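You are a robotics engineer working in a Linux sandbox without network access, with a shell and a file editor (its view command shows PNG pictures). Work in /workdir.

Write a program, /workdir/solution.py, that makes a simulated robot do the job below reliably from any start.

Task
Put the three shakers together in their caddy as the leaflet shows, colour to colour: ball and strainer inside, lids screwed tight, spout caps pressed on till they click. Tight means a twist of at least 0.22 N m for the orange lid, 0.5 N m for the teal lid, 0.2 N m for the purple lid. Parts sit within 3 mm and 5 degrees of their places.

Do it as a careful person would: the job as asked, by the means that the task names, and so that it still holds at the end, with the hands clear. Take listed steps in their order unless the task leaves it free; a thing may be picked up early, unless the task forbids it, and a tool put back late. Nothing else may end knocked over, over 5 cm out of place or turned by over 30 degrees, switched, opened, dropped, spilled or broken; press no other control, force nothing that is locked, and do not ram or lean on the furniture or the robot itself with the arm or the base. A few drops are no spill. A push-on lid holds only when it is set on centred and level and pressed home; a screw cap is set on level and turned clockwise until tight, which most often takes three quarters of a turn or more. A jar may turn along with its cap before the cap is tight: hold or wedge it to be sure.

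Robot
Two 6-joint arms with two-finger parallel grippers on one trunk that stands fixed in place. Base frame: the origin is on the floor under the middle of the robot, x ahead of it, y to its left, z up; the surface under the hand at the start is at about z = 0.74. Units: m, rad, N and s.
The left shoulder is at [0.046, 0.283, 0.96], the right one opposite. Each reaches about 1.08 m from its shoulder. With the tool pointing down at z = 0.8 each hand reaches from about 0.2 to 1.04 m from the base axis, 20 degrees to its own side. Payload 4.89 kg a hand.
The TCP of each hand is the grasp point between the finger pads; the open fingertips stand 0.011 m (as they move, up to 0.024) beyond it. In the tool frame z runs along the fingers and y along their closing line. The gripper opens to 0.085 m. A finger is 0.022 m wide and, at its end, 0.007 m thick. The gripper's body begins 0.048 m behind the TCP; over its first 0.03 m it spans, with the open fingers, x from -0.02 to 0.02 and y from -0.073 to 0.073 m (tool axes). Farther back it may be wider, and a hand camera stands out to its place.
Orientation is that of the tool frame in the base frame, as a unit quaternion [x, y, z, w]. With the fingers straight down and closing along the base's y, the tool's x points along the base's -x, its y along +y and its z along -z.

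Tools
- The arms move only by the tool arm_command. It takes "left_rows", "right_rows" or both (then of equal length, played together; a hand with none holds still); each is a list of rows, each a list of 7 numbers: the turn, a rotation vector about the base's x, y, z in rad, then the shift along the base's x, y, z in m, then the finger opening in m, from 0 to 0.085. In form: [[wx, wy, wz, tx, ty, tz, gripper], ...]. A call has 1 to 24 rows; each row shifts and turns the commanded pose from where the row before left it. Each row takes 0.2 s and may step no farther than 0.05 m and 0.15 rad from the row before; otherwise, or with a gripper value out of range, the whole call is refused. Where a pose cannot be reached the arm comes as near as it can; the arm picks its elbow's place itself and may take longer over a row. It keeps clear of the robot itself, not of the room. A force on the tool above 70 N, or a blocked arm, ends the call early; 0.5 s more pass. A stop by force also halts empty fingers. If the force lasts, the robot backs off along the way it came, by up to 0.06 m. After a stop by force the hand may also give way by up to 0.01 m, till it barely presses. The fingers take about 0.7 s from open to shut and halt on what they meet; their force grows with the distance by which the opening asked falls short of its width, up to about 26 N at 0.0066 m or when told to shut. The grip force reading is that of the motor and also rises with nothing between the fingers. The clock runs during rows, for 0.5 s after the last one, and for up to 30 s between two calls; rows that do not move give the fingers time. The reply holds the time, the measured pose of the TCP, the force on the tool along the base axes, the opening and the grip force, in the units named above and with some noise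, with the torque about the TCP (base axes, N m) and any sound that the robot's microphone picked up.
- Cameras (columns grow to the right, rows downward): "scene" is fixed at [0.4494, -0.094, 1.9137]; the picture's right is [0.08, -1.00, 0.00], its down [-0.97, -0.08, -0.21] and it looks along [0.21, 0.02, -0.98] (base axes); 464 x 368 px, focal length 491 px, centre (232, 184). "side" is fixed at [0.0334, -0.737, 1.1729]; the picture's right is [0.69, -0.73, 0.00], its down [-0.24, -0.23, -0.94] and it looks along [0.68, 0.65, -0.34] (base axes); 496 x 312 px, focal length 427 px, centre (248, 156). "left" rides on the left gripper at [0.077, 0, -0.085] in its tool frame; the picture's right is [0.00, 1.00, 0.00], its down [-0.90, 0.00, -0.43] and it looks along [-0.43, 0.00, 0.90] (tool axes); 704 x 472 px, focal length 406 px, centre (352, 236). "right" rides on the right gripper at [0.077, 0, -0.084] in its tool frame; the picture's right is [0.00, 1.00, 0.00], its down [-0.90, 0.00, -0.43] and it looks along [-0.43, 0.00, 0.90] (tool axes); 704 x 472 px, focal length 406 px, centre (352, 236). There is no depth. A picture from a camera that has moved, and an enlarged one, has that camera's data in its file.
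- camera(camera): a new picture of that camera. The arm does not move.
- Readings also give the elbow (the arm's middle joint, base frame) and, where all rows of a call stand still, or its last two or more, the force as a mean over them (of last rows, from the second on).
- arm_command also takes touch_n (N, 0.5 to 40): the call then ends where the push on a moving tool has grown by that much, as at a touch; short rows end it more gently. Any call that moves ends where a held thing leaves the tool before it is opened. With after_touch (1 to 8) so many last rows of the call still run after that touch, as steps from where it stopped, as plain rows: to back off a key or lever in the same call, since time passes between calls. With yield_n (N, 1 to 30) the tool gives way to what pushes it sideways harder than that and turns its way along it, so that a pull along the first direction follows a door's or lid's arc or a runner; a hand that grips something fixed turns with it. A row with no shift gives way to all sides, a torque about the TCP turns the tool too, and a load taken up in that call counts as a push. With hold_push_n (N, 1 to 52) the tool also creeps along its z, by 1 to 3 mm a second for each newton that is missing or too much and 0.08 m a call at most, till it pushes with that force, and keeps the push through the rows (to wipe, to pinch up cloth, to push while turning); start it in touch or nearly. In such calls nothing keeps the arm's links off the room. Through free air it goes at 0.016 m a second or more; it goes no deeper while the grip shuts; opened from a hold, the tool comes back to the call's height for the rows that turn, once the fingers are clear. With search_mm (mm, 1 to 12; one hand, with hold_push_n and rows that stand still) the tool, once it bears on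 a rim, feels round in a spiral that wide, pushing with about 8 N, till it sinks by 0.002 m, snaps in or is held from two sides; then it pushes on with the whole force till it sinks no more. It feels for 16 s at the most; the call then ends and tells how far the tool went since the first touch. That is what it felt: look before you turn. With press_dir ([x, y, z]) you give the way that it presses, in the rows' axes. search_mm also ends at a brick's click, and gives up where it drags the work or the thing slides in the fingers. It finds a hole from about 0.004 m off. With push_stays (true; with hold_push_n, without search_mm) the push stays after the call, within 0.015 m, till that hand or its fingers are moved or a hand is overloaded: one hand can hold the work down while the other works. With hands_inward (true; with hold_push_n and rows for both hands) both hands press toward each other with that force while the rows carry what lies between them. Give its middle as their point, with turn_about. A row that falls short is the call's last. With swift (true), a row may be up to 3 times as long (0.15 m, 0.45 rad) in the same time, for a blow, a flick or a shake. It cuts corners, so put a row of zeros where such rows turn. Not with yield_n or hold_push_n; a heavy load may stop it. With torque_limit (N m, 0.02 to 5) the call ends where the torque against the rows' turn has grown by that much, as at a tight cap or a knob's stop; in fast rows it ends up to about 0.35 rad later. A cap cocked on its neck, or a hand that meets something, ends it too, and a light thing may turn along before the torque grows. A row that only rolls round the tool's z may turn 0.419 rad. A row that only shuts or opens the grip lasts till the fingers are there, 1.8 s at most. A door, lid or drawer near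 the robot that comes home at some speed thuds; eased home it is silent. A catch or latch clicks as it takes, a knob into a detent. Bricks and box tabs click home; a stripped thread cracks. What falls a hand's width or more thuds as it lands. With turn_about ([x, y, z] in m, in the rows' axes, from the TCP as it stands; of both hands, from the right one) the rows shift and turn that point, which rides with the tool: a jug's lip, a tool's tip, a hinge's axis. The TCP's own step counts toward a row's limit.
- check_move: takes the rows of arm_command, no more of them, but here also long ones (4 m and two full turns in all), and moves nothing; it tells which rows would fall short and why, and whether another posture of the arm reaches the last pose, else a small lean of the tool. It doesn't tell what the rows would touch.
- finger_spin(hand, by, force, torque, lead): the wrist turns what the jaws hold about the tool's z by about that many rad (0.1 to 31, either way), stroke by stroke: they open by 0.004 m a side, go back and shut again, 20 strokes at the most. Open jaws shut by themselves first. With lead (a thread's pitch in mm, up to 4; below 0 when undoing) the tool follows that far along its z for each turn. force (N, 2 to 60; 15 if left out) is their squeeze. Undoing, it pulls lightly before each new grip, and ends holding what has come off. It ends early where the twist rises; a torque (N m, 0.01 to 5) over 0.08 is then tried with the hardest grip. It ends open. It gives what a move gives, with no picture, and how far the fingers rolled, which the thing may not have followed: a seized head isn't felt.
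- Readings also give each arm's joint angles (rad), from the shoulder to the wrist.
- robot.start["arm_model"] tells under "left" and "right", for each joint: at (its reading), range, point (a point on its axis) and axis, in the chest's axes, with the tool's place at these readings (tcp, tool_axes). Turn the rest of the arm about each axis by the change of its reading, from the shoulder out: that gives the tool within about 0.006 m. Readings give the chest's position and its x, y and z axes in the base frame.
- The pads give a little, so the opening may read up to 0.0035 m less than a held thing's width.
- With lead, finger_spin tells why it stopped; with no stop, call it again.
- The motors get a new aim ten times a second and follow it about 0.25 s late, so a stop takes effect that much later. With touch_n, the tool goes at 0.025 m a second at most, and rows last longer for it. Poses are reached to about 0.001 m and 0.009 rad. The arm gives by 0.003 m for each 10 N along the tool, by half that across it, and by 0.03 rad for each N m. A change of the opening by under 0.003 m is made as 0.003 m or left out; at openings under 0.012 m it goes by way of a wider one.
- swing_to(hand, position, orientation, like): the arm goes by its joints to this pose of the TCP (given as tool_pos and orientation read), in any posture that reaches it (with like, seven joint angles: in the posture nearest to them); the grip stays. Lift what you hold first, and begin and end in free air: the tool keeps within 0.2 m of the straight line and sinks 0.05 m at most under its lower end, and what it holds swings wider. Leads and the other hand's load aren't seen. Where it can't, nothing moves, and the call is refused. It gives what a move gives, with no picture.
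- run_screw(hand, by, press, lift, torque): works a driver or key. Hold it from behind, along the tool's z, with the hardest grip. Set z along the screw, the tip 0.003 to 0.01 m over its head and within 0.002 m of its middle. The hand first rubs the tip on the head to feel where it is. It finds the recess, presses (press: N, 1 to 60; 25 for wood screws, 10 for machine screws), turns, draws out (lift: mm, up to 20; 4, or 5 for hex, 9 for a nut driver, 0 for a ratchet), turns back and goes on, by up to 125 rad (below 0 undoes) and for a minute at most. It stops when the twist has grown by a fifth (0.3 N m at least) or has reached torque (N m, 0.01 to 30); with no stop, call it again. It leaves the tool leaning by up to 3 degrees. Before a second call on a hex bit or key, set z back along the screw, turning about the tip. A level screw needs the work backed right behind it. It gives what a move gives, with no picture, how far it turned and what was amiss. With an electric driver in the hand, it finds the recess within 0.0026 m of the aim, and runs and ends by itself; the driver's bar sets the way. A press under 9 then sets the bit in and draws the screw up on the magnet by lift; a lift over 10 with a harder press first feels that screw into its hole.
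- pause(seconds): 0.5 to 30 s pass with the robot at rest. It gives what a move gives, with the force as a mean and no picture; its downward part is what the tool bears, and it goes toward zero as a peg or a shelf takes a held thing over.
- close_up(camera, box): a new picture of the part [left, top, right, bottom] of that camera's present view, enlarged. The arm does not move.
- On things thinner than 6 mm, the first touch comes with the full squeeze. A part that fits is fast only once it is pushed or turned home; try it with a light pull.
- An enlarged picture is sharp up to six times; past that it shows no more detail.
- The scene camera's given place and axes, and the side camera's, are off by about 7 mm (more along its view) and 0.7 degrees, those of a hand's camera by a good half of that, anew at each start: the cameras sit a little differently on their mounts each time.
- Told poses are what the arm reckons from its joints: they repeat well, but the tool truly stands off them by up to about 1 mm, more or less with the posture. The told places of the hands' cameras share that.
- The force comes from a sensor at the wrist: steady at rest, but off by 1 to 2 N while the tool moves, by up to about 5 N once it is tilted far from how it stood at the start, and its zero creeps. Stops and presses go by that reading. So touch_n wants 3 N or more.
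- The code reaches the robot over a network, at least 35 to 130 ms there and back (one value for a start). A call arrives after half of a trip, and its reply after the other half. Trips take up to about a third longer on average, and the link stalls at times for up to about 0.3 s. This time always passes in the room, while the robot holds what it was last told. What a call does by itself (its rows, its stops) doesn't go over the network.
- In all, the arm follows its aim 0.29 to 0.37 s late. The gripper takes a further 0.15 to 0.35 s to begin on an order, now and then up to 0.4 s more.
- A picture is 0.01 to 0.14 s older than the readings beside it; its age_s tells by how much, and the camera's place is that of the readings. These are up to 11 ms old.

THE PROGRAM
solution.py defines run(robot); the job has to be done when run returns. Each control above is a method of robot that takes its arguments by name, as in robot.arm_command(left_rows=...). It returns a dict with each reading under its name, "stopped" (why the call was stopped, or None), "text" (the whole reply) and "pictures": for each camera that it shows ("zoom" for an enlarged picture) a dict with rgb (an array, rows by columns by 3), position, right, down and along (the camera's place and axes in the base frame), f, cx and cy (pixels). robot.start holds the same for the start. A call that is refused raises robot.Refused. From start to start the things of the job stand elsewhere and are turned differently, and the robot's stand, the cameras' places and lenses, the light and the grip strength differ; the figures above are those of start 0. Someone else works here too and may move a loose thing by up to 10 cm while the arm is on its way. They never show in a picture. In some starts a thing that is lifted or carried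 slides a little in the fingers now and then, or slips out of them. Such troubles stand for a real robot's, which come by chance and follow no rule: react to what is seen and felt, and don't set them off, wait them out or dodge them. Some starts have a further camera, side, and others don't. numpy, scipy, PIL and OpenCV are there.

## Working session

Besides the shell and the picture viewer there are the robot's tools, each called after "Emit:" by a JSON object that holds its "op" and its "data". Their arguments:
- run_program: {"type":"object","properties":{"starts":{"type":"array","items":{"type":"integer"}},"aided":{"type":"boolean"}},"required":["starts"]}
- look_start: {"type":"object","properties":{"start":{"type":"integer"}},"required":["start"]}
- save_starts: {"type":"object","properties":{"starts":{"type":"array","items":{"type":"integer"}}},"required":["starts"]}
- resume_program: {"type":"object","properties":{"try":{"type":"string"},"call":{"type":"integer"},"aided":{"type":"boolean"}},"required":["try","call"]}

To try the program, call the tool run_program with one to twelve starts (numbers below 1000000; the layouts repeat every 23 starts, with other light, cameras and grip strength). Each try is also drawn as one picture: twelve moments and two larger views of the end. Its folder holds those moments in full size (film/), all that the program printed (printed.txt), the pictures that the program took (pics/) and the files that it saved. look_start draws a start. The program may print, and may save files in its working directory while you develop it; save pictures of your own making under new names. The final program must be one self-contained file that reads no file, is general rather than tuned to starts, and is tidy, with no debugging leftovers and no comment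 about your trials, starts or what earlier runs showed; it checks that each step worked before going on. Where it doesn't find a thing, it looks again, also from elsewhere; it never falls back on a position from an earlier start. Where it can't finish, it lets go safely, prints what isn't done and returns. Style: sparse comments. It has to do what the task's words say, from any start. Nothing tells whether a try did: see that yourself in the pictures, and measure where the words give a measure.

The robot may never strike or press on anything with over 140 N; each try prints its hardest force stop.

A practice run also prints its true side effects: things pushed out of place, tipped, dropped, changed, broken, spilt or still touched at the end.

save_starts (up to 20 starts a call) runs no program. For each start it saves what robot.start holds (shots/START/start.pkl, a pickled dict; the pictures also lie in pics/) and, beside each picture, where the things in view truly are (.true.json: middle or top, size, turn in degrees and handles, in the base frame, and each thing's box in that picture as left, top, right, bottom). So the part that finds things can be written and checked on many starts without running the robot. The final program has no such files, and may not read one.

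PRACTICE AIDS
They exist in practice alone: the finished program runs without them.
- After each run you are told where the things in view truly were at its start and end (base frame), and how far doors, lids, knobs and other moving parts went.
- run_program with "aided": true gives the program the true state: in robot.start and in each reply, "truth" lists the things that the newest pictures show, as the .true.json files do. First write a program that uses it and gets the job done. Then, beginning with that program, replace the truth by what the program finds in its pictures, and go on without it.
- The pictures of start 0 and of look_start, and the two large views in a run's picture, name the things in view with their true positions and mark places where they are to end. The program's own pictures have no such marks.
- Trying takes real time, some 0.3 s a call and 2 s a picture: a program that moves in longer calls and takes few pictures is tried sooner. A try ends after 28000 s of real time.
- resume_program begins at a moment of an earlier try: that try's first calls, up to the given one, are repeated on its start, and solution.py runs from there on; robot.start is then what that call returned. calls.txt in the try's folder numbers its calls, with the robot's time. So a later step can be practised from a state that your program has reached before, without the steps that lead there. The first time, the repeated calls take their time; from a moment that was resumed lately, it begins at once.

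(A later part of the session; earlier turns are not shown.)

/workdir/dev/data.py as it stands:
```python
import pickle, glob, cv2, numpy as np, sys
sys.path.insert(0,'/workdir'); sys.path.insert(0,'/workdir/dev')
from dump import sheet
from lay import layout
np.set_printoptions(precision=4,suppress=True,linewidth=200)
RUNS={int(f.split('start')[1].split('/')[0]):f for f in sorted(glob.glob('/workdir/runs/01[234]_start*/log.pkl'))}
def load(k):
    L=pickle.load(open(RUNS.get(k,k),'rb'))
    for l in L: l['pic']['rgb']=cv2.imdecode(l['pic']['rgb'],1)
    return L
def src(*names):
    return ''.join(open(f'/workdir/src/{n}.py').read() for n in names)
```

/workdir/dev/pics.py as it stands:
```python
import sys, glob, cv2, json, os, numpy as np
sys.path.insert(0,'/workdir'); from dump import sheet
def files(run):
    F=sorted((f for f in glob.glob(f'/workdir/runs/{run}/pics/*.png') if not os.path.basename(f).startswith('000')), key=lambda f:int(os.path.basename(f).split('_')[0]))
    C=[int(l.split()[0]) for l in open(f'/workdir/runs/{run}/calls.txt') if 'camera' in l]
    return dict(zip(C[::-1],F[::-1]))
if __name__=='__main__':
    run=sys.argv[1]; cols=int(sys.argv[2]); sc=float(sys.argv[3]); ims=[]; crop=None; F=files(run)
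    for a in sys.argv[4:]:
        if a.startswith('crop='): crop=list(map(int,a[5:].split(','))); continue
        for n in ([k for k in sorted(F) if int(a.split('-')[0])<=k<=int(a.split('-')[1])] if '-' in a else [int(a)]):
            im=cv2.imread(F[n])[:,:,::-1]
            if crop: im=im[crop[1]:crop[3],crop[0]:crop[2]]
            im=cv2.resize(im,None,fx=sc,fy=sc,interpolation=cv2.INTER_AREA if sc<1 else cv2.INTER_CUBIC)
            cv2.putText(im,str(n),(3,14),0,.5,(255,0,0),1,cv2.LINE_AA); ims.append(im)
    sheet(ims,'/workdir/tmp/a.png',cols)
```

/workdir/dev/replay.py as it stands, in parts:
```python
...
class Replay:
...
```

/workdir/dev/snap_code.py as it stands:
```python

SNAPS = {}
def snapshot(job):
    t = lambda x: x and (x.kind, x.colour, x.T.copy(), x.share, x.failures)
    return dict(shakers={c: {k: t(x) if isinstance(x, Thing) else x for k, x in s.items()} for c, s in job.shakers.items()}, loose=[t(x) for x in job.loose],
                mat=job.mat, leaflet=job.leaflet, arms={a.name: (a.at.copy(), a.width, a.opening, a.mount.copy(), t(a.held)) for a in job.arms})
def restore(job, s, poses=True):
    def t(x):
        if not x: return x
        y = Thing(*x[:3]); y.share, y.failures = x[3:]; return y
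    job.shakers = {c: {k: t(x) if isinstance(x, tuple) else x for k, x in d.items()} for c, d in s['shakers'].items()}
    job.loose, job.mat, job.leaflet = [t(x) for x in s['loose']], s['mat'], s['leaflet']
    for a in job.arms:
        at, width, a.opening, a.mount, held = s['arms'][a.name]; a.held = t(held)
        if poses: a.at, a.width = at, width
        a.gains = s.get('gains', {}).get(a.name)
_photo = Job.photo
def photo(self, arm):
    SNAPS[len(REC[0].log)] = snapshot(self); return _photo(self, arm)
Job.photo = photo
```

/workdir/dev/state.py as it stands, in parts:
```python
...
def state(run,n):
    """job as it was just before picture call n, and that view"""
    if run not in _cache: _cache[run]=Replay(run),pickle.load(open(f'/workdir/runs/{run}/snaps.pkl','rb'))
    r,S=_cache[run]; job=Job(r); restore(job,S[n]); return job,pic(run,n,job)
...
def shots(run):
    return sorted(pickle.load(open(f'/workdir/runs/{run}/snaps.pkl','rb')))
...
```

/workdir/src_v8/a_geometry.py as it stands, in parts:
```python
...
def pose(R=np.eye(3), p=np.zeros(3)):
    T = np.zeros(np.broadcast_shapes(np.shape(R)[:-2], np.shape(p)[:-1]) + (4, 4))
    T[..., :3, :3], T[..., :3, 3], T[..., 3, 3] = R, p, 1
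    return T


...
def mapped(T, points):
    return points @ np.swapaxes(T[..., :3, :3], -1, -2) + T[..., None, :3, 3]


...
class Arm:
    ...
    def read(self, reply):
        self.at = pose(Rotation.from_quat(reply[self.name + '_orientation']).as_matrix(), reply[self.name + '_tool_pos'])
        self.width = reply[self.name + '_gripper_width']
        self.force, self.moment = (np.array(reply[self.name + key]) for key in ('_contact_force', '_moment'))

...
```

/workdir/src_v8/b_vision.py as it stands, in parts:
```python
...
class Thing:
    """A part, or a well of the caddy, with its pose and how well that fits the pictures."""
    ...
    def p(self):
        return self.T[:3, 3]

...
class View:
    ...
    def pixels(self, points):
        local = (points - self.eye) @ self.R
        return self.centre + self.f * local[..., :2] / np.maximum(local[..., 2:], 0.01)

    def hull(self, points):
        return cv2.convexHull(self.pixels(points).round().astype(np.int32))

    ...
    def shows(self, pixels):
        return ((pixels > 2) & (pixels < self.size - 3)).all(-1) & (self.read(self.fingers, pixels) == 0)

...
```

View /workdir/tmp/a.png

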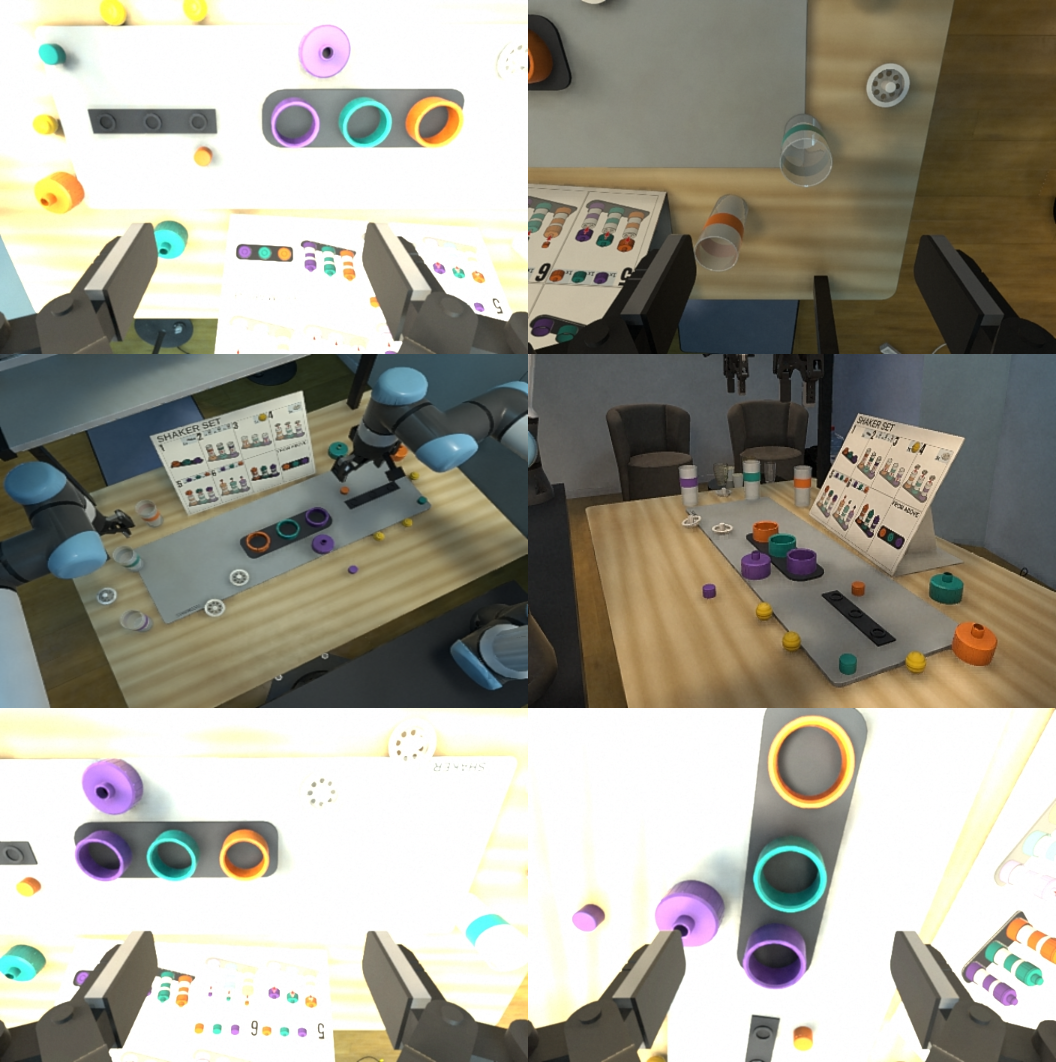

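```bash
cd /workdir && export OMP_NUM_THREADS=1 && cat > tmp/t52.py <<'E'
import glob,cv2,numpy as np,os
rows=[]
for f in glob.glob('/workdir/shots/*/pics/000_*.png')+glob.glob('/workdir/runs/0[0-9]*/pics/000_*.png'):
    im=cv2.imread(f); p=f.split('/')
    rows.append((p[-3].split('start')[-1],p[-1][4:-4],(im.max(2)>=250).mean(),np.median(im),np.percentile(im,90)))
rows={r[:2]:r for r in rows}
for cam in ('left','right','scene','side'):
    R=sorted([r for r in rows.values() if r[1]==cam],key=lambda r:-r[3])
    print(cam,len(R),[(r[0],round(r[2],2),int(r[3])) for r in R[:5]],[(r[0],int(r[3])) for r in R[-4:]])
E
python3 tmp/t52.py; cat src/c_motion.py; sed -n 1,211p src/a_geometry.py
```

```text
left 216 [('114', np.float64(0.02), 172), ('158', np.float64(0.07), 166), ('109', np.float64(0.08), 156), ('128', np.float64(0.01), 154), ('70022', np.float64(0.0), 151)] [('50037', 91), ('70012', 90), ('258', 84), ('3', 77)]
right 216 [('300011', np.float64(0.76), 254), ('269', np.float64(0.02), 160), ('266', np.float64(0.06), 160), ('1026', np.float64(0.08), 157), ('299999', np.float64(0.05), 157)] [('1027', 85), ('110', 84), ('264', 83), ('1025', 80)]
scene 216 [('300009', np.float64(0.03), 146), ('2', np.float64(0.04), 142), ('158', np.float64(0.04), 141), ('5', np.float64(0.05), 141), ('1026', np.float64(0.07), 141)] [('275', 78), ('70021', 73), ('1024', 68), ('50030', 66)]
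side 216 [('149', np.float64(0.18), 155), ('1026', np.float64(0.05), 150), ('1028', np.float64(0.12), 149), ('266', np.float64(0.07), 148), ('120', np.float64(0.02), 147)] [('110', 78), ('113', 74), ('112', 69), ('103', 63)]


# ---------------------------------------------------------------- moving

def furniture(mat, leaflet):
    """Grounds (table, mat, ball rest) and solids (the robot's trunk, shelf, its legs, the leaflet and its stand)."""
    grounds, solids = [box([0, 0, TABLE - 0.1], (3, 3, 0.1))], [box([0, 0, 0.7], (0.17, 0.55, 0.107))]
    if mat is None:
        return grounds, solids
    grounds += [box([0, 0, TABLE], (*MAT_SIZE, MAT - TABLE), mat), box([-0.015, -0.297, MAT], (0.02, 0.088, 0.006), mat)]
    solids += [box([0.415, -0.025, 1.74], (0.25, 0.5, 0.5), mat), *(box([0.37, y, 1], (0.035, 0.03, 0.3), mat) for y in (0.455, -0.47))]
    (wide, high), card = LEAFLET_SIZE, leaflet @ CARD
    return grounds, solids + [box([0.002, 0, high], (0.002, wide, high), card), box([0.06, 0, high], (0.06, wide - 0.02, high), card)]


class Mover:
    """Moves the arms on paths that keep clear of everything known."""

    def __init__(self, robot):
        self.robot = robot
        self.left, self.right = self.arms = [Arm(name, robot.start) for name in ('left', 'right')]
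        self.mat = self.leaflet = None
        self.shakers, self.loose, self.clicked = {}, [], False

    @property
    def caddy(self):
        """The three wells, then the parts in them."""
        return [shaker[kind] for kind in SHAPES for shaker in self.shakers.values() if kind in shaker]

    @property
    def things(self):
        return self.caddy + self.loose

    def besides(self, *things):
        """All else that can hide something."""
        return [thing for thing in self.things if thing not in things] + ([] if self.leaflet is None else [Card(self.leaflet)])

    def other(self, arm):
        return self.left if arm is self.right else self.right

    def room(self, arm, without=(), alone=True):
        grounds, solids = furniture(self.mat, self.leaflet)
        solids += [solid for thing in self.things if thing not in without for solid in thing.solids()]
        if self.shakers:
            grounds.append(box(-0.018 * UP, (0.042, 0.14, 0.003), self.caddy[1].T))
        other = self.other(arm)
        centres, radii, _ = other.body((other.rest if alone else other.at)[None], other.width)
        return Room(grounds, solids, (centres[0], radii))

    def gaps(self, arm, poses, room, opening, loaded=False):
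        """The least gap at each pose."""
        centres, radii, own = arm.body(poses.reshape(-1, 4, 4), opening, loaded)
        return np.minimum(room.clearance(centres, radii), own).reshape(poses.shape[:-2])

    def call(self, control, **arguments):
        reply = getattr(self.robot, control)(**arguments)
        for arm in self.arms:
            arm.read(reply)
        self.clicked |= 'snap' in reply['text'] or 'click' in reply['text']
        return reply

    def command(self, arm, rows, **options):
        rows = np.column_stack([rows, np.full(len(rows), arm.opening)])
        for part in np.array_split(rows, -(-len(rows) // 24)):
            reply = self.call('arm_command', **{arm.name + '_rows': part.tolist()}, **options)
            if reply['stopped']:
                break
        return reply

    def follow(self, arm, path, speed, **options):
        path = np.concatenate([arm.at[None], np.reshape(path, (-1, 4, 4))])
        turns, shifts = steps(path)
        times = np.r_[0, np.cumsum(np.maximum(norm(shifts) / speed, norm(turns) / 0.72) + 1e-6)]
        rows = np.hstack(steps(resampled(path, times, np.linspace(0, times[-1], 2 + int(times[-1] / 0.2)))))
        return self.command(arm, np.vstack([rows, np.zeros(6)]), **options)

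    def move(self, arm, path, speed=0.1):
        self.check(arm, self.follow(arm, path, speed)['stopped'])

    def feel(self, arm, goal, force=5., speed=0.025):
        """Goes straight for the goal and tells whether a touch, or the end of the arm's reach, cut the move short."""
        stopped = self.follow(arm, goal, speed, touch_n=force)['stopped']
        touched = bool(stopped) and 'changed by' in stopped
        self.check(arm, not touched and stopped)
        return touched or norm(arm.at[:3, 3] - goal[:3, 3]) > 0.005

    def check(self, arm, stopped):
        if stopped:
            raise Trouble(f'the {arm.name} arm {stopped}')
        if arm.held and arm.width < 0.006:
            raise Trouble(f'the {arm.held} has left the hand')

    def grip(self, arm, opening):
        arm.opening = float(np.clip(opening, 0, OPEN))
        if abs(arm.opening - arm.width) > 0.002:
            self.command(arm, np.zeros((1, 6)))

    def route(self, arm, goal, margin=0.005, asides=(0,)):
        """The cheapest path that steps aside, rises or draws back, crosses over, and comes in again, with its gaps; or None."""
        room, opening = self.room(arm, alone=False), max(arm.opening, arm.width)
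        ends = np.array([arm.at, goal])
        least = np.minimum(margin, self.gaps(arm, ends, room, opening, True) - 0.002)

        def rate(path, least):
            gap = self.gaps(arm, path, room, opening, True)
            turns, shifts = steps(path)
            height = arm.lowest(path) - OVERHEAD
            weight = 1 + np.where(height < 0, 2, 15 * height * bool(arm.held)) + 30 * np.clip(1 - gap / 0.04, 0, None) ** 2
            cost = (norm(shifts) + 0.2 * norm(turns)) @ (weight[1:] + weight[:-1]) / 2
            return (cost if gap.min() > least else np.inf), path, gap

        ways = [np.vstack([np.linspace([0, 0, 0], [0, aside, 0], 3 * bool(aside), endpoint=False),
                           np.linspace([0, aside, 0], [-back, aside, up], 2 + int(np.hypot(back, up) / 0.015))])
                for aside, back, up in itertools.product(asides, (0, 0.07, 0.15, 0.26), (0, 0.04, 0.085, 0.125, 0.17))]
        outs, ins = ([rate(shifted(T, way), gap) for way in ways] for T, gap in zip(ends, least))
        pairs = [(a[0] + b[0] + norm(a[1][-1, :3, 3] - b[1][-1, :3, 3]), a, b) for a in outs for b in ins]
        best, found = np.inf, None
        for bound, a, b in sorted(pairs, key=lambda pair: pair[0]):
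            if bound >= best:
                break
            q = arm.inverse(np.array([a[1][-1], b[1][-1]]))[0]
            count = 3 + int(abs(q[1] - q[0]) @ [30, 25, 20, 10, 10, 5])
            cost, path, gap = rate(arm.forward(np.linspace(*q, count)), margin)
            if a[0] + cost + b[0] < best:
                best = a[0] + cost + b[0]
                found = np.concatenate([a[1][1:], path[1:-1], b[1][::-1]]), np.r_[a[2][1:], gap[1:-1], b[2][::-1]]
        return found

    def travel(self, arm, goal, alone=True):
        if alone:
            self.park(self.other(arm))
        tight = 0.002, np.linspace(-0.04, 0.04, 5)
        found = self.route(arm, goal) or self.route(arm, goal, *tight)
        if found is None and goal is not arm.rest:
            self.park(arm)
            found = self.route(arm, goal, *tight)
        if found is None:
            raise Trouble(f'there is no free path for the {arm.name} arm')
        path, gap = found
        self.move(arm, path, np.clip(0.05 + 5 * gap, 0.06, 0.16 if arm.held else 0.24))

    def park(self, arm):
        if norm(arm.at[:3, 3] - arm.rest[:3, 3]) > 0.02:
            self.travel(arm, arm.rest, alone=False)

    def withdraw(self, arm, by=0.06):
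        self.move(arm, shifted(arm.at, -by * arm.at[:3, 2]))

    def rise(self, arm, by):
        """Lifts the hand by up to so much, as far as the furniture leaves room."""
        path = line(arm.at, shifted(arm.at, by * UP), 6)
        gap = self.gaps(arm, path, self.room(arm, self.things), arm.width)
        self.move(arm, path[np.minimum.accumulate(gap) > min(gap[0], 0.003) - 0.002], 0.05)

    def viewpoint(self, arm, target, distance, heading, pitch, floor=0.):
        """A free hand pose that aims the camera at the target from about the wished direction (degrees)."""
        swings, dips, backs = combinations([0, 20, -20, 45, -45, 75, -75], [0, 12, -12, 24], [0, 0.05, 0.12])
        R = pointing(np.radians(heading + swings), np.radians(pitch + dips) - CAMERA_TILT)
        along = R @ [-np.sin(CAMERA_TILT), 0, np.cos(CAMERA_TILT)]
        T = pose(R, target - (distance + backs)[:, None] * along - R @ CAMERA_PLACE)
        gap = self.gaps(arm, T, self.room(arm), arm.width if arm.held else OPEN, True)
        eyes = T[:, :3, 3] + R @ CAMERA_PLACE
        blocked = [sum(thing.hides(eye, target[None])[0] for thing in self.besides() if norm((thing.p - target)[:2]) > 0.02) for eye in eyes]
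        cost = abs(swings) / 60 + abs(dips) / 30 + 8 * backs + 20 * np.clip(0.04 - gap, 0, None) + blocked
        cost[(gap < 0.012) | (arm.lowest(T) < floor)] = np.inf
        return T[cost.argmin()] if cost.min() < np.inf else None
"""Puts three shakers together in their caddy, seeing with the two hand cameras."""
import itertools

import cv2
import numpy as np
from scipy import ndimage
from scipy.spatial.distance import cdist
from scipy.spatial.transform import Rotation, Slerp

AHEAD, LEFT, UP = np.eye(3)
TABLE, MAT, MAT_SIZE = 0.74, 0.748, (0.135, 0.43)
LEAFLET_SIZE = 0.21, 0.149
OVERHEAD = 0.88
OPEN = 0.085
CAMERA_PLACE, CAMERA_TILT = np.array([0.077, 0, -0.085]), 0.4435


class Trouble(Exception):
    """A step did not go as planned."""


# ---------------------------------------------------------------- geometry

def norm(v):
    return np.linalg.norm(v, axis=-1)


def unit(v):
    return v / np.maximum(norm(v), 1e-12)[..., None]


def dot(a, b):
    return (a * b).sum(-1)


def angle(a, b):
    return np.arccos(np.clip(dot(unit(a), unit(b)), -1, 1))


def combinations(*choices):
    return [x.ravel() for x in np.meshgrid(*choices)]


def turn(w):
    w = np.asarray(w, float)
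    return Rotation.from_rotvec(w.reshape(-1, 3)).as_matrix().reshape(w.shape + (3,))


def pose(R=np.eye(3), p=np.zeros(3)):
    T = np.zeros(np.broadcast_shapes(np.shape(R)[:-2], np.shape(p)[:-1]) + (4, 4))
    T[..., :3, :3], T[..., :3, 3], T[..., 3, 3] = R, p, 1
    return T


def shifted(T, d):
    return pose(T[..., :3, :3], T[..., :3, 3] + d)


def mapped(T, points):
    return points @ np.swapaxes(T[..., :3, :3], -1, -2) + T[..., None, :3, 3]


def frame(p, axis):
    """The pose at p whose z is the axis, by the shortest turn from upright."""
    side = np.cross(UP, axis)
    return pose(turn((unit(side) if norm(side) > 1e-9 else AHEAD) * angle(UP, axis)), p)


def steps(path):
    """Rotation vectors and shifts from each pose to the next."""
    R = path[1:, :3, :3] @ np.swapaxes(path[:-1, :3, :3], 1, 2)
    return Rotation.from_matrix(R).as_rotvec(), np.diff(path[:, :3, 3], axis=0)


def resampled(path, marks, at):
    R = Slerp(marks, Rotation.from_matrix(path[:, :3, :3]))(at).as_matrix()
    return pose(R, np.column_stack([np.interp(at, marks, x) for x in path[:, :3, 3].T]))


def line(a, b, count):
    return resampled(np.array([a, b]), [0, 1], np.linspace(0, 1, count + 1))


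def pointing(heading, lean):
    """Tool axes: fingers leaning from straight down toward the heading, the camera behind them."""
    return turn(np.multiply.outer(heading, UP)) @ turn(np.multiply.outer(lean, -LEFT)) @ np.diag([-1., 1, -1])


def box(centre, half, T=np.eye(4)):
    return T @ pose(p=centre), half, 0.


class Room:
    """Boxes and cylinders (pose, half sizes, corner radius) and balls, for asking distances."""

    def __init__(self, grounds, solids, balls):
        poses, half, corner = (np.array(x) for x in zip(*grounds, *solids))
        inverse = np.linalg.inv(poses)
        self.axes = inverse[:, :3, :3].transpose(2, 1, 0).reshape(3, -1).astype(np.float32)
        self.origins = inverse[:, :3, 3].T.astype(np.float32)
        self.core = (half - np.outer(corner, [1, 1, 0])).T.astype(np.float32)
        self.corner, self.grounds, self.balls = corner.astype(np.float32), len(grounds), balls

    def clearance(self, centres, radii):
        """For each set of balls its least gap. Gaps to the ground count fourfold, as fingers work near it."""
        points = centres.reshape(-1, 3).astype(np.float32)
        x, y, z = np.moveaxis(abs((points @ self.axes).reshape(len(points), 3, -1) + self.origins) - self.core, 1, 0)
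        side = np.hypot(x.clip(0), y.clip(0)) + np.minimum(np.maximum(x, y), 0) - self.corner
        gaps = np.hypot(side.clip(0), z.clip(0)) + np.minimum(np.maximum(side, z), 0)
        gaps = gaps.reshape(len(centres), len(radii), -1) - radii[:, None].astype(np.float32)
        gaps[..., :self.grounds] *= 4
        others = (cdist(points, self.balls[0]) - self.balls[1]).min(1).reshape(len(centres), -1) - radii
        return np.minimum(gaps.min((1, 2)), others.min(1))


# ---------------------------------------------------------------- the arms

def fingertip(opening):
    """How far the fingertips stand beyond the TCP."""
    return np.sqrt(0.0572 ** 2 - (opening / 2 - 0.0046) ** 2) - 0.0325


def hand_balls(opening):
    """The hand as rows of x, y, z, radius in the tool frame."""
    y, z = opening / 2, fingertip(opening)
    finger = [(0.0075, y + 0.0035, z - 0.0035, 0.0035), (0.005, y + 0.007, z - 0.013, 0.007),
              (0.005, y + 0.007, z - 0.024, 0.007), (0.004, y + 0.012, z - 0.036, 0.012),
              (0.005, y + 0.021, z - 0.048, 0.015), (0.007, y / 2 + 0.037, z / 2 - 0.063, 0.017),
              (0.006, 0.054, -0.078, 0.02), (0.003, 0.018, -0.069, 0.023)]
    body = [(0, 0, z, 0.046) for z in (-0.11, -0.15, -0.19)] + [(0, 0, z, 0.055) for z in (-0.23, -0.265)]
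    camera = [(0.08, 0, -0.098, 0.028), (0.05, 0, -0.11, 0.022), (-0.04, 0, -0.088, 0.026), (-0.04, 0, -0.112, 0.026)]
    return np.vstack([np.multiply(finger, (a, b, 1, 1)) for a in (1, -1) for b in (1, -1)] + [body, camera])


class Arm:
    """One arm in its elbow-up posture: its state, kinematics and body."""
    UPPER, FORE, ASIDE, ALONG, TOOL = 0.425, 0.392, 0.134, 0.1, 0.242

    def __init__(self, name, start):
        self.name, self.side = name, 1 if name == 'left' else -1
        model = start['arm_model'][name]
        self.base = np.add(start['chest position'], model['point'][0])
        self.limits = np.delete(model['range'], 2, axis=0) + [0.06, -0.06]
        self.limits[2, 0], self.limits[4] = 0.3, (0.4, np.pi - 0.4)
        self.read(start)
        self.rest = pose(pointing(0., 0.), self.base + [0.3, self.side * 0.12, 0.12])
        self.opening, self.held, self.mount, self.gains, self.misses = OPEN, None, np.zeros(6), None, []

    def read(self, reply):
        self.at = pose(Rotation.from_quat(reply[self.name + '_orientation']).as_matrix(), reply[self.name + '_tool_pos'])
        self.width = reply[self.name + '_gripper_width']
        self.force, self.moment = (np.array(reply[self.name + key]) for key in ('_contact_force', '_moment'))

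    def forward(self, q):
        heading, lift, bend, pitch, swing, roll = q.T[:, :, None]
        out = np.cos(heading) * AHEAD - self.side * np.sin(heading) * LEFT
        across = self.side * np.cross(UP, out)

        def ray(a):
            return np.sin(a) * out + np.cos(a) * UP
        link, under = ray(lift + bend - pitch + np.pi / 2), ray(lift + bend - pitch + np.pi)
        z = np.sin(swing) * under - np.cos(swing) * across
        x = self.side * np.sin(roll) * np.cross(z, link) - np.cos(roll) * link
        p = self.UPPER * ray(lift) + self.FORE * ray(lift + bend) - self.ASIDE * across + self.ALONG * link + self.TOOL * z
        return pose(np.stack([x, np.cross(z, x), z], -1), self.base + p)

    def inverse(self, T):
        """Joint angles, how far they are inside their limits, and balls along the links."""
        x, z = T[:, :3, 0], T[:, :3, 2]
        centre = T[:, :3, 3] - self.TOOL * z - self.base
        radius = norm(centre[:, :2])
        heading = -self.side * np.arctan2(centre[:, 1], centre[:, 0]) - np.arcsin(np.minimum(self.ASIDE / radius, 1))
        out = np.outer(np.cos(heading), AHEAD) - self.side * np.outer(np.sin(heading), LEFT)
        across = self.side * np.cross(UP, out)
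        tip = np.arctan2(-dot(z, out), -z[:, 2])
        link = np.cos(tip)[:, None] * out - np.outer(np.sin(tip), UP)
        wrist = centre - self.ALONG * link + self.ASIDE * across
        bend = np.arccos(np.clip((dot(wrist, wrist) - self.UPPER ** 2 - self.FORE ** 2) / (2 * self.UPPER * self.FORE), -1, 1))
        lift = np.arctan2(dot(wrist, out), wrist[:, 2]) - np.arctan2(self.FORE * np.sin(bend), self.UPPER + self.FORE * np.cos(bend))
        roll = np.arctan2(self.side * dot(x, np.cross(z, link)), -dot(x, link))
        q = np.column_stack([heading, lift, bend, lift + bend - tip, angle(z, -across), roll])
        slack = np.minimum(np.minimum(q - self.limits[:, 0], self.limits[:, 1] - q).min(1), 5 * (radius - 0.2))
        elbow = self.UPPER * (np.sin(lift)[:, None] * out + np.outer(np.cos(lift), UP))
        balls = ([elbow * k - 0.138 * across for k in (0, 0.25, 0.5, 0.75, 1)] + [elbow + (wrist - elbow) * k for k in np.linspace(0, 1, 7)]
                 + [wrist + 0.025 * across, wrist - 0.06 * across, centre - 0.125 * link, centre - 0.06 * link])
        return q, slack, self.base + np.stack(balls, 1)

    def reaches(self, points):
        """Whether the hand, pointing down, gets to these points and some way above them."""
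        return self.inverse(pose(pointing(0., 0.), np.reshape(points, (-1, 3)) + 0.06 * UP))[1] > 0

    def wariness(self, R, p):
        """A cost for tool axes like those of earlier reaches toward p that failed."""
        return sum(1.5 * np.exp(5 * (R * T[:3, :3]).sum((1, 2)) - 15) for T in self.misses if norm(T[:3, 3] - p) < 0.06)

    def hand(self, opening, loaded):
        return np.vstack([hand_balls(opening), self.held.balls()]) if loaded and self.held else hand_balls(opening)

    def lowest(self, T):
        hand = self.hand(self.width, True)
        return (mapped(T, hand[:, :3])[..., 2] - hand[:, 3]).min(-1)

    def body(self, T, opening, loaded=False):
        """Ball centres for each pose, their radii, and the gap to the arm's own links (below 0 out of reach)."""
        _, slack, links = self.inverse(T)
        hand = self.hand(opening, loaded)
        centres = mapped(T, hand[:, :3])
        girth = np.r_[[0.075] * 6, [0.055] * 10]
        wide = (hand[:, 2] > -0.13) & (hand[:, 3] > 0.015) | (hand[:, 2] > 0.03)
        own = (norm(centres[:, wide, None] - links[:, None, :11]) - girth[:11] - hand[wide, 3, None]).min((1, 2))
        return np.concatenate([centres, links], 1), np.r_[hand[:, 3], girth], np.where(slack > 0, own, -1)
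```

```bash
cd /workdir && export OMP_NUM_THREADS=1 && grep -v "^ " runs/035_start300011/printed.txt | head -70; cat > tmp/t53.py <<'E'
exec(open('/workdir/dev/state.py').read())
run='035_start300011'
r=Replay(run); S=shots(run)
print([(n) for n in S if r.log[n][1]['camera']=='right'][:60])
job,v=state(run,S[10]); print(job.right.gains, job.left.gains)
E
python3 tmp/t53.py; head -80 runs/035_start300011/trace.txt
```

```text
the yellow ball does not go in
the yellow ball does not go in
what looked like a purple lid is none
orange shaker: not done: lid, twist, cap, click
teal shaker: done, lid tight at 0.88 N m
purple shaker: done, lid tight at 0.63 N m
[sim 4209 s, calls 2003, pictures 720, real 4633 s, cpu 1107 s]
[3, 5, 7, 9, 11, 13, 15, 31, 33, 35, 37, 39, 53, 55, 57, 59, 61, 75, 77, 79, 81, 83, 85, 87, 89, 91, 105, 107, 109, 111, 113, 127, 129, 131, 133, 198, 204, 206, 214, 222, 224, 226, 236, 238, 246, 248, 250, 252, 254, 256, 262, 264, 272, 280, 282, 284, 294, 296, 304, 306]
[1.0637 1.1705 1.    ] [1.     1.0119 1.0703]
   0    0.0 survey
   0    0.0   locate_caddy right
   3    5.0     -> view
  28   47.8   -> True
  28   47.8   mat T[ 0.6118 -0.1204  0.    ] z[0. 0. 1.] y[-0.  1.  0.] leaflet T[ 0.7689 -0.1047  0.    ] z[0. 0. 1.] y[0.07 1.   0.  ] mounts [-0.0048 -0.0008  0.0028  0.001  -0.0011  0.0008] [ 0.0021  0.0009 -0.0047 -0.0041 -0.003  -0.    ]
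  28   47.8   <orange well [ 0.5957 -0.0256  0.7692] tilt 0.0 sh 0.00>
  28   47.8   <teal well [ 0.5956 -0.1206  0.7692] tilt 0.0 sh 0.00>
  28   47.8   <purple well [ 0.5956 -0.2156  0.7692] tilt 0.0 sh 0.00>
  28   47.8   <teal lid [ 0.8103 -0.4196  0.7516] tilt 1.4 sh 0.85>
  28   47.8   <yellow ball [ 0.6014 -0.5679  0.7534] tilt 0.0 sh 0.75>
  28   47.8   <teal cap [ 0.5037 -0.5266  0.7603] tilt 33.1 sh 0.65>
  28   47.8   <yellow ball [ 0.457  -0.3392  0.7524] tilt 0.0 sh 0.71>
  28   47.8   <yellow ball [ 0.4607 -0.4407  0.7525] tilt 0.0 sh 0.73>
  28   47.8   <orange cup [0.8145 0.1982 0.7963] tilt 2.2 sh 0.74>
  28   47.8   <teal cup [0.692  0.3064 0.8023] tilt 1.2 sh 0.70>
  28   47.8   <white strainer [0.6321 0.4114 0.7509] tilt 0.6 sh 0.90>
  28   47.8   <purple cup [0.508  0.359  0.7954] tilt 2.5 sh 0.67>
  28   47.8   <white strainer [0.4599 0.1723 0.7572] tilt 13.2 sh 0.94>
  28   47.8   <white strainer [0.5173 0.0715 0.7573] tilt 0.8 sh 0.91>
  28   47.8 add cup [orange, teal, purple]
  59   99.8   forget <yellow ball [ 0.6498 -0.3449  0.7537] tilt 0.0 sh 0.57>
  77  132.7   forget <white strainer [0.5173 0.0715 0.7573] tilt 0.8 sh 0.91>
  89  154.4   forget <orange cap [ 0.6483 -0.3458  0.7573] tilt 98.9 sh 0.71>
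 107  185.7   forget <white strainer [ 0.536  -0.1874  0.7611] tilt 11.1 sh 0.78>
 127  222.7   forget <purple cap [ 0.3932 -0.225   0.7585] tilt 42.1 sh 0.66>
 129  225.1   forget <white strainer [0.5165 0.068  0.7566] tilt 0.2 sh 0.87>
 133  232.3   pick left <teal cup [0.692  0.3064 0.8023] tilt 1.2 sh 0.70>
 133  232.3     study left <teal cup [0.692  0.3064 0.8023] tilt 1.2 sh 0.70>
 138  249.1       id 2 <teal cup [0.6915 0.3058 0.8029] tilt 0.4 sh 0.65> lead 59
 138  249.1       = <teal cup [0.6915 0.3058 0.8029] tilt 0.4 sh 0.65>
 144  261.8     forget <teal cup [0.6914 0.3056 0.8028] tilt 0.0 sh 0.65>
 145  263.5   aim left teal
 147  269.3     examine left view
 147  269.3       -> <teal cup [ 0.6289 -0.1205  0.8686] tilt 0.5 sh 0.77>
 147  269.3     track view teal <teal cup [ 0.6289 -0.1205  0.8686] tilt 0.5 sh 0.77>
 147  269.3       -> True
 147  269.3     -> True
 147  269.3   lower left teal
 149  275.3        STOP stopped in row 14 (left hand): the force on the tool changed by as much as was asked; the commanded pose now l
 149  275.3     -> True
 151  278.1   confirm left teal cup
 154  281.1     id 1 <teal cup [ 0.5948 -0.1218  0.8092] tilt 0.1 sh 0.67> lead 30
 154  281.1     -> True
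 154  281.1   -> True
 154  281.1 add cup [orange, purple]
 154  281.1   pick left <purple cup [0.508  0.359  0.7954] tilt 2.5 sh 0.67>
 154  281.1     study left <purple cup [0.508  0.359  0.7954] tilt 2.5 sh 0.67>
 158  290.3       id 2 <purple cup [0.5065 0.3586 0.7947] tilt 0.2 sh 0.67> lead 65
 158  290.3       = <purple cup [0.5065 0.3586 0.7947] tilt 0.2 sh 0.67>
 164  302.2     forget <purple cup [0.5065 0.3586 0.7947] tilt 0.0 sh 0.67>
 165  303.9   aim left purple
 168  313.6     examine left view
 168  313.6       -> <purple cup [ 0.6248 -0.235   0.8692] tilt 0.4 sh 0.79>
 168  313.6     track view purple <purple cup [ 0.6248 -0.235   0.8692] tilt 0.4 sh 0.79>
 168  313.6       -> True
 168  313.6     -> True
 168  313.6   lower left purple
 170  319.4        STOP stopped in row 14 (left hand): the force on the tool changed by as much as was asked; the commanded pose now l
 170  319.4     -> True
 172  322.2   confirm left purple cup
 175  325.7     id 1 <purple cup [ 0.5946 -0.2162  0.809 ] tilt 0.2 sh 0.69> lead 33
 175  325.7     -> True
 175  325.7   -> True
 175  325.7 add cup [orange]
 175  325.7   pick left <orange cup [0.8145 0.1982 0.7963] tilt 2.2 sh 0.74>
 175  325.7     study left <orange cup [0.8145 0.1982 0.7963] tilt 2.2 sh 0.74>
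 179  333.2       id 2 <orange cup [0.8147 0.1993 0.7949] tilt 0.2 sh 0.78> lead 90
 179  333.2       = <orange cup [0.8147 0.1993 0.7949] tilt 0.2 sh 0.78>
 185  346.4     forget <orange cup [0.8144 0.1993 0.795 ] tilt 0.0 sh 0.78>
 186  348.2   aim left orange
 188  352.5     examine left view
 188  352.5       -> <orange cup [ 0.6258 -0.044   0.8696] tilt 0.5 sh 0.78>
 188  352.5     track view orange <orange cup [ 0.6258 -0.044   0.8696] tilt 0.5 sh 0.78>
 188  352.5       -> True
 188  352.5     -> True
 188  352.5   lower left orange
 190  358.3        STOP stopped in row 14 (left hand): the force on the tool changed by as much as was asked; the commanded pose now l
 190  358.3     -> True
 192  361.1   confirm left orange cup
 195  364.6     id 1 <orange cup [ 0.5954 -0.0269  0.809 ] tilt 0.2 sh 0.69> lead 33
```

```bash
cd /workdir && export OMP_NUM_THREADS=1 && python3 dev/pics.py 035_start300011 4 0.5 13 15 31 33 35 37 39 53 55 57 59 87 89 91 198 204
```

```text
(no output)
```

View /workdir/tmp/a.png

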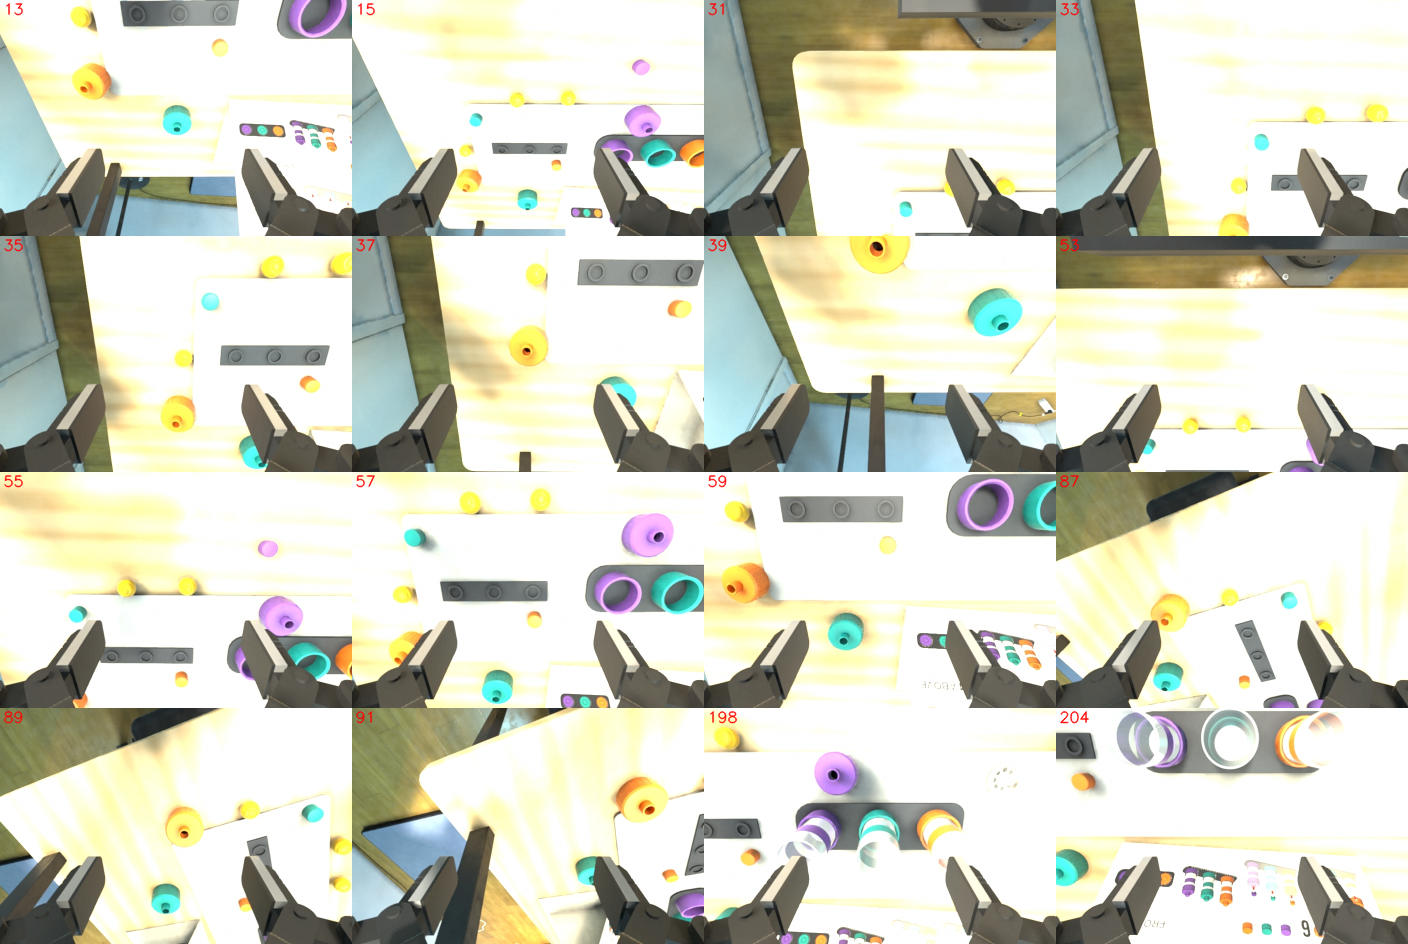

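```bash
cd /workdir && export OMP_NUM_THREADS=1 && cat > tmp/t54.py <<'E'
exec(open('/workdir/dev/state.py').read())
import matplotlib; matplotlib.use('Agg'); import matplotlib.pyplot as plt
run='035_start300011'
r=Replay(run); S=[n for n in shots(run) if r.log[n][1]['camera']=='right']
truth=[Thing('lid','orange',pose(p=[0.709,-0.578,0.7625])),Thing('cap','orange',pose(p=[0.6483,-0.3458,0.757])),Thing('ball','yellow',pose(p=[0.6014,-0.5679,0.7549])),Thing('ball','yellow',pose(p=[0.457,-0.3392,0.7549])),Thing('cap','purple',pose(p=[0.3932,-0.225,0.749]))]
data={str(t):[] for t in truth}; bg=[]
for n in S[:36]:
    job,v=state(run,n); raw=cv2.GaussianBlur(cv2.imread(r.F[n])[:,:,::-1].astype(np.float32),(0,0),.7)
    for t in truth:
        m=np.zeros(raw.shape[:2],np.uint8); px=v.pixels(t.p)
        if not v.shows(px[None])[0]: continue
        cv2.fillConvexPoly(m,v.hull(mapped(t.T,t.shape.cloud*.75)),1); m&=(v.fingers==0)
        d=raw[m>0]; data[str(t)].append(d[np.random.permutation(len(d))[:300]])
    g=v.pixels(np.c_[np.random.uniform(.25,.38,300),np.random.uniform(-.6,.2,300),np.full(300,.74)]); bg.append(v.read(raw,g[v.shows(g)]))
data['bg']=bg
fig,ax=plt.subplots(1,2,figsize=(14,6))
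for k,d in data.items():
    d=np.vstack(d); ax[0].plot(d[:,1],d[:,2],'.',ms=2,label=k); ax[1].plot(d[:,1],d[:,0],'.',ms=2)
ax[0].legend(markerscale=6); ax[0].set_xlabel('green'); ax[0].set_ylabel('blue'); ax[1].set_ylabel('red'); plt.tight_layout(); plt.savefig('/workdir/tmp/a.png')
E
python3 tmp/t54.py
```

```text
Traceback (most recent call last):
  File "/workdir/tmp/t54.py", line 2, in <module>
    import matplotlib; matplotlib.use('Agg'); import matplotlib.pyplot as plt
    ^^^^^^^^^^^^^^^^^
ModuleNotFoundError: No module named 'matplotlib'
```

View /workdir/tmp/a.png

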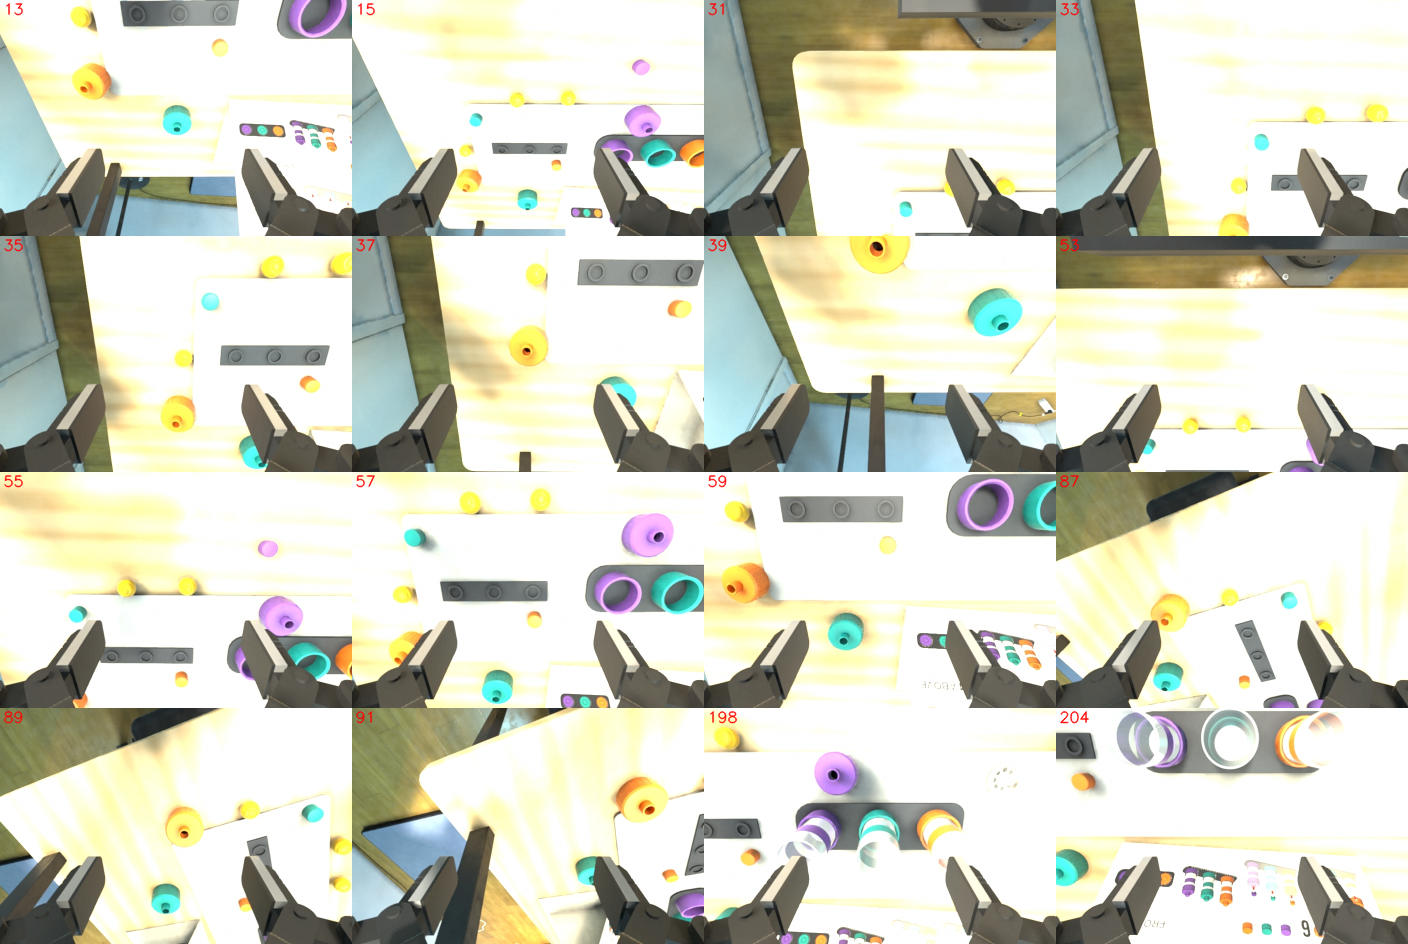

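```bash
cd /workdir && export OMP_NUM_THREADS=1 && python3 - <<'E'
s=open('tmp/t54.py').read()
s=s.replace("import matplotlib; matplotlib.use('Agg'); import matplotlib.pyplot as plt\n","")
s=s[:s.index('fig,ax')]+'''
im=np.full((520,1040,3),255,np.uint8)
cols=[(0,100,255),(0,0,160),(0,190,190),(200,0,200),(120,120,120)]
for (k,d),c in zip(data.items(),cols):
    d=np.vstack(d); print(k,len(d))
    for R,G,B in d:
        cv2.circle(im,(int(2*G),515-int(2*B)),0,c); cv2.circle(im,(520+int(2*G),515-int(2*R)),0,c)
for x in range(0,256,50):
    for o in (0,520): cv2.putText(im,str(x),(o+2*x,516),0,.35,(0,0,0)); cv2.putText(im,str(x),(o,515-2*x),0,.35,(0,0,0))
cv2.imwrite('/workdir/tmp/a.png',im)
'''
open('tmp/t54.py','w').write(s)
E
python3 tmp/t54.py
```

```text
orange lid 3600
orange cap 6502
yellow ball 8700
purple cap 3300
bg 2176
```

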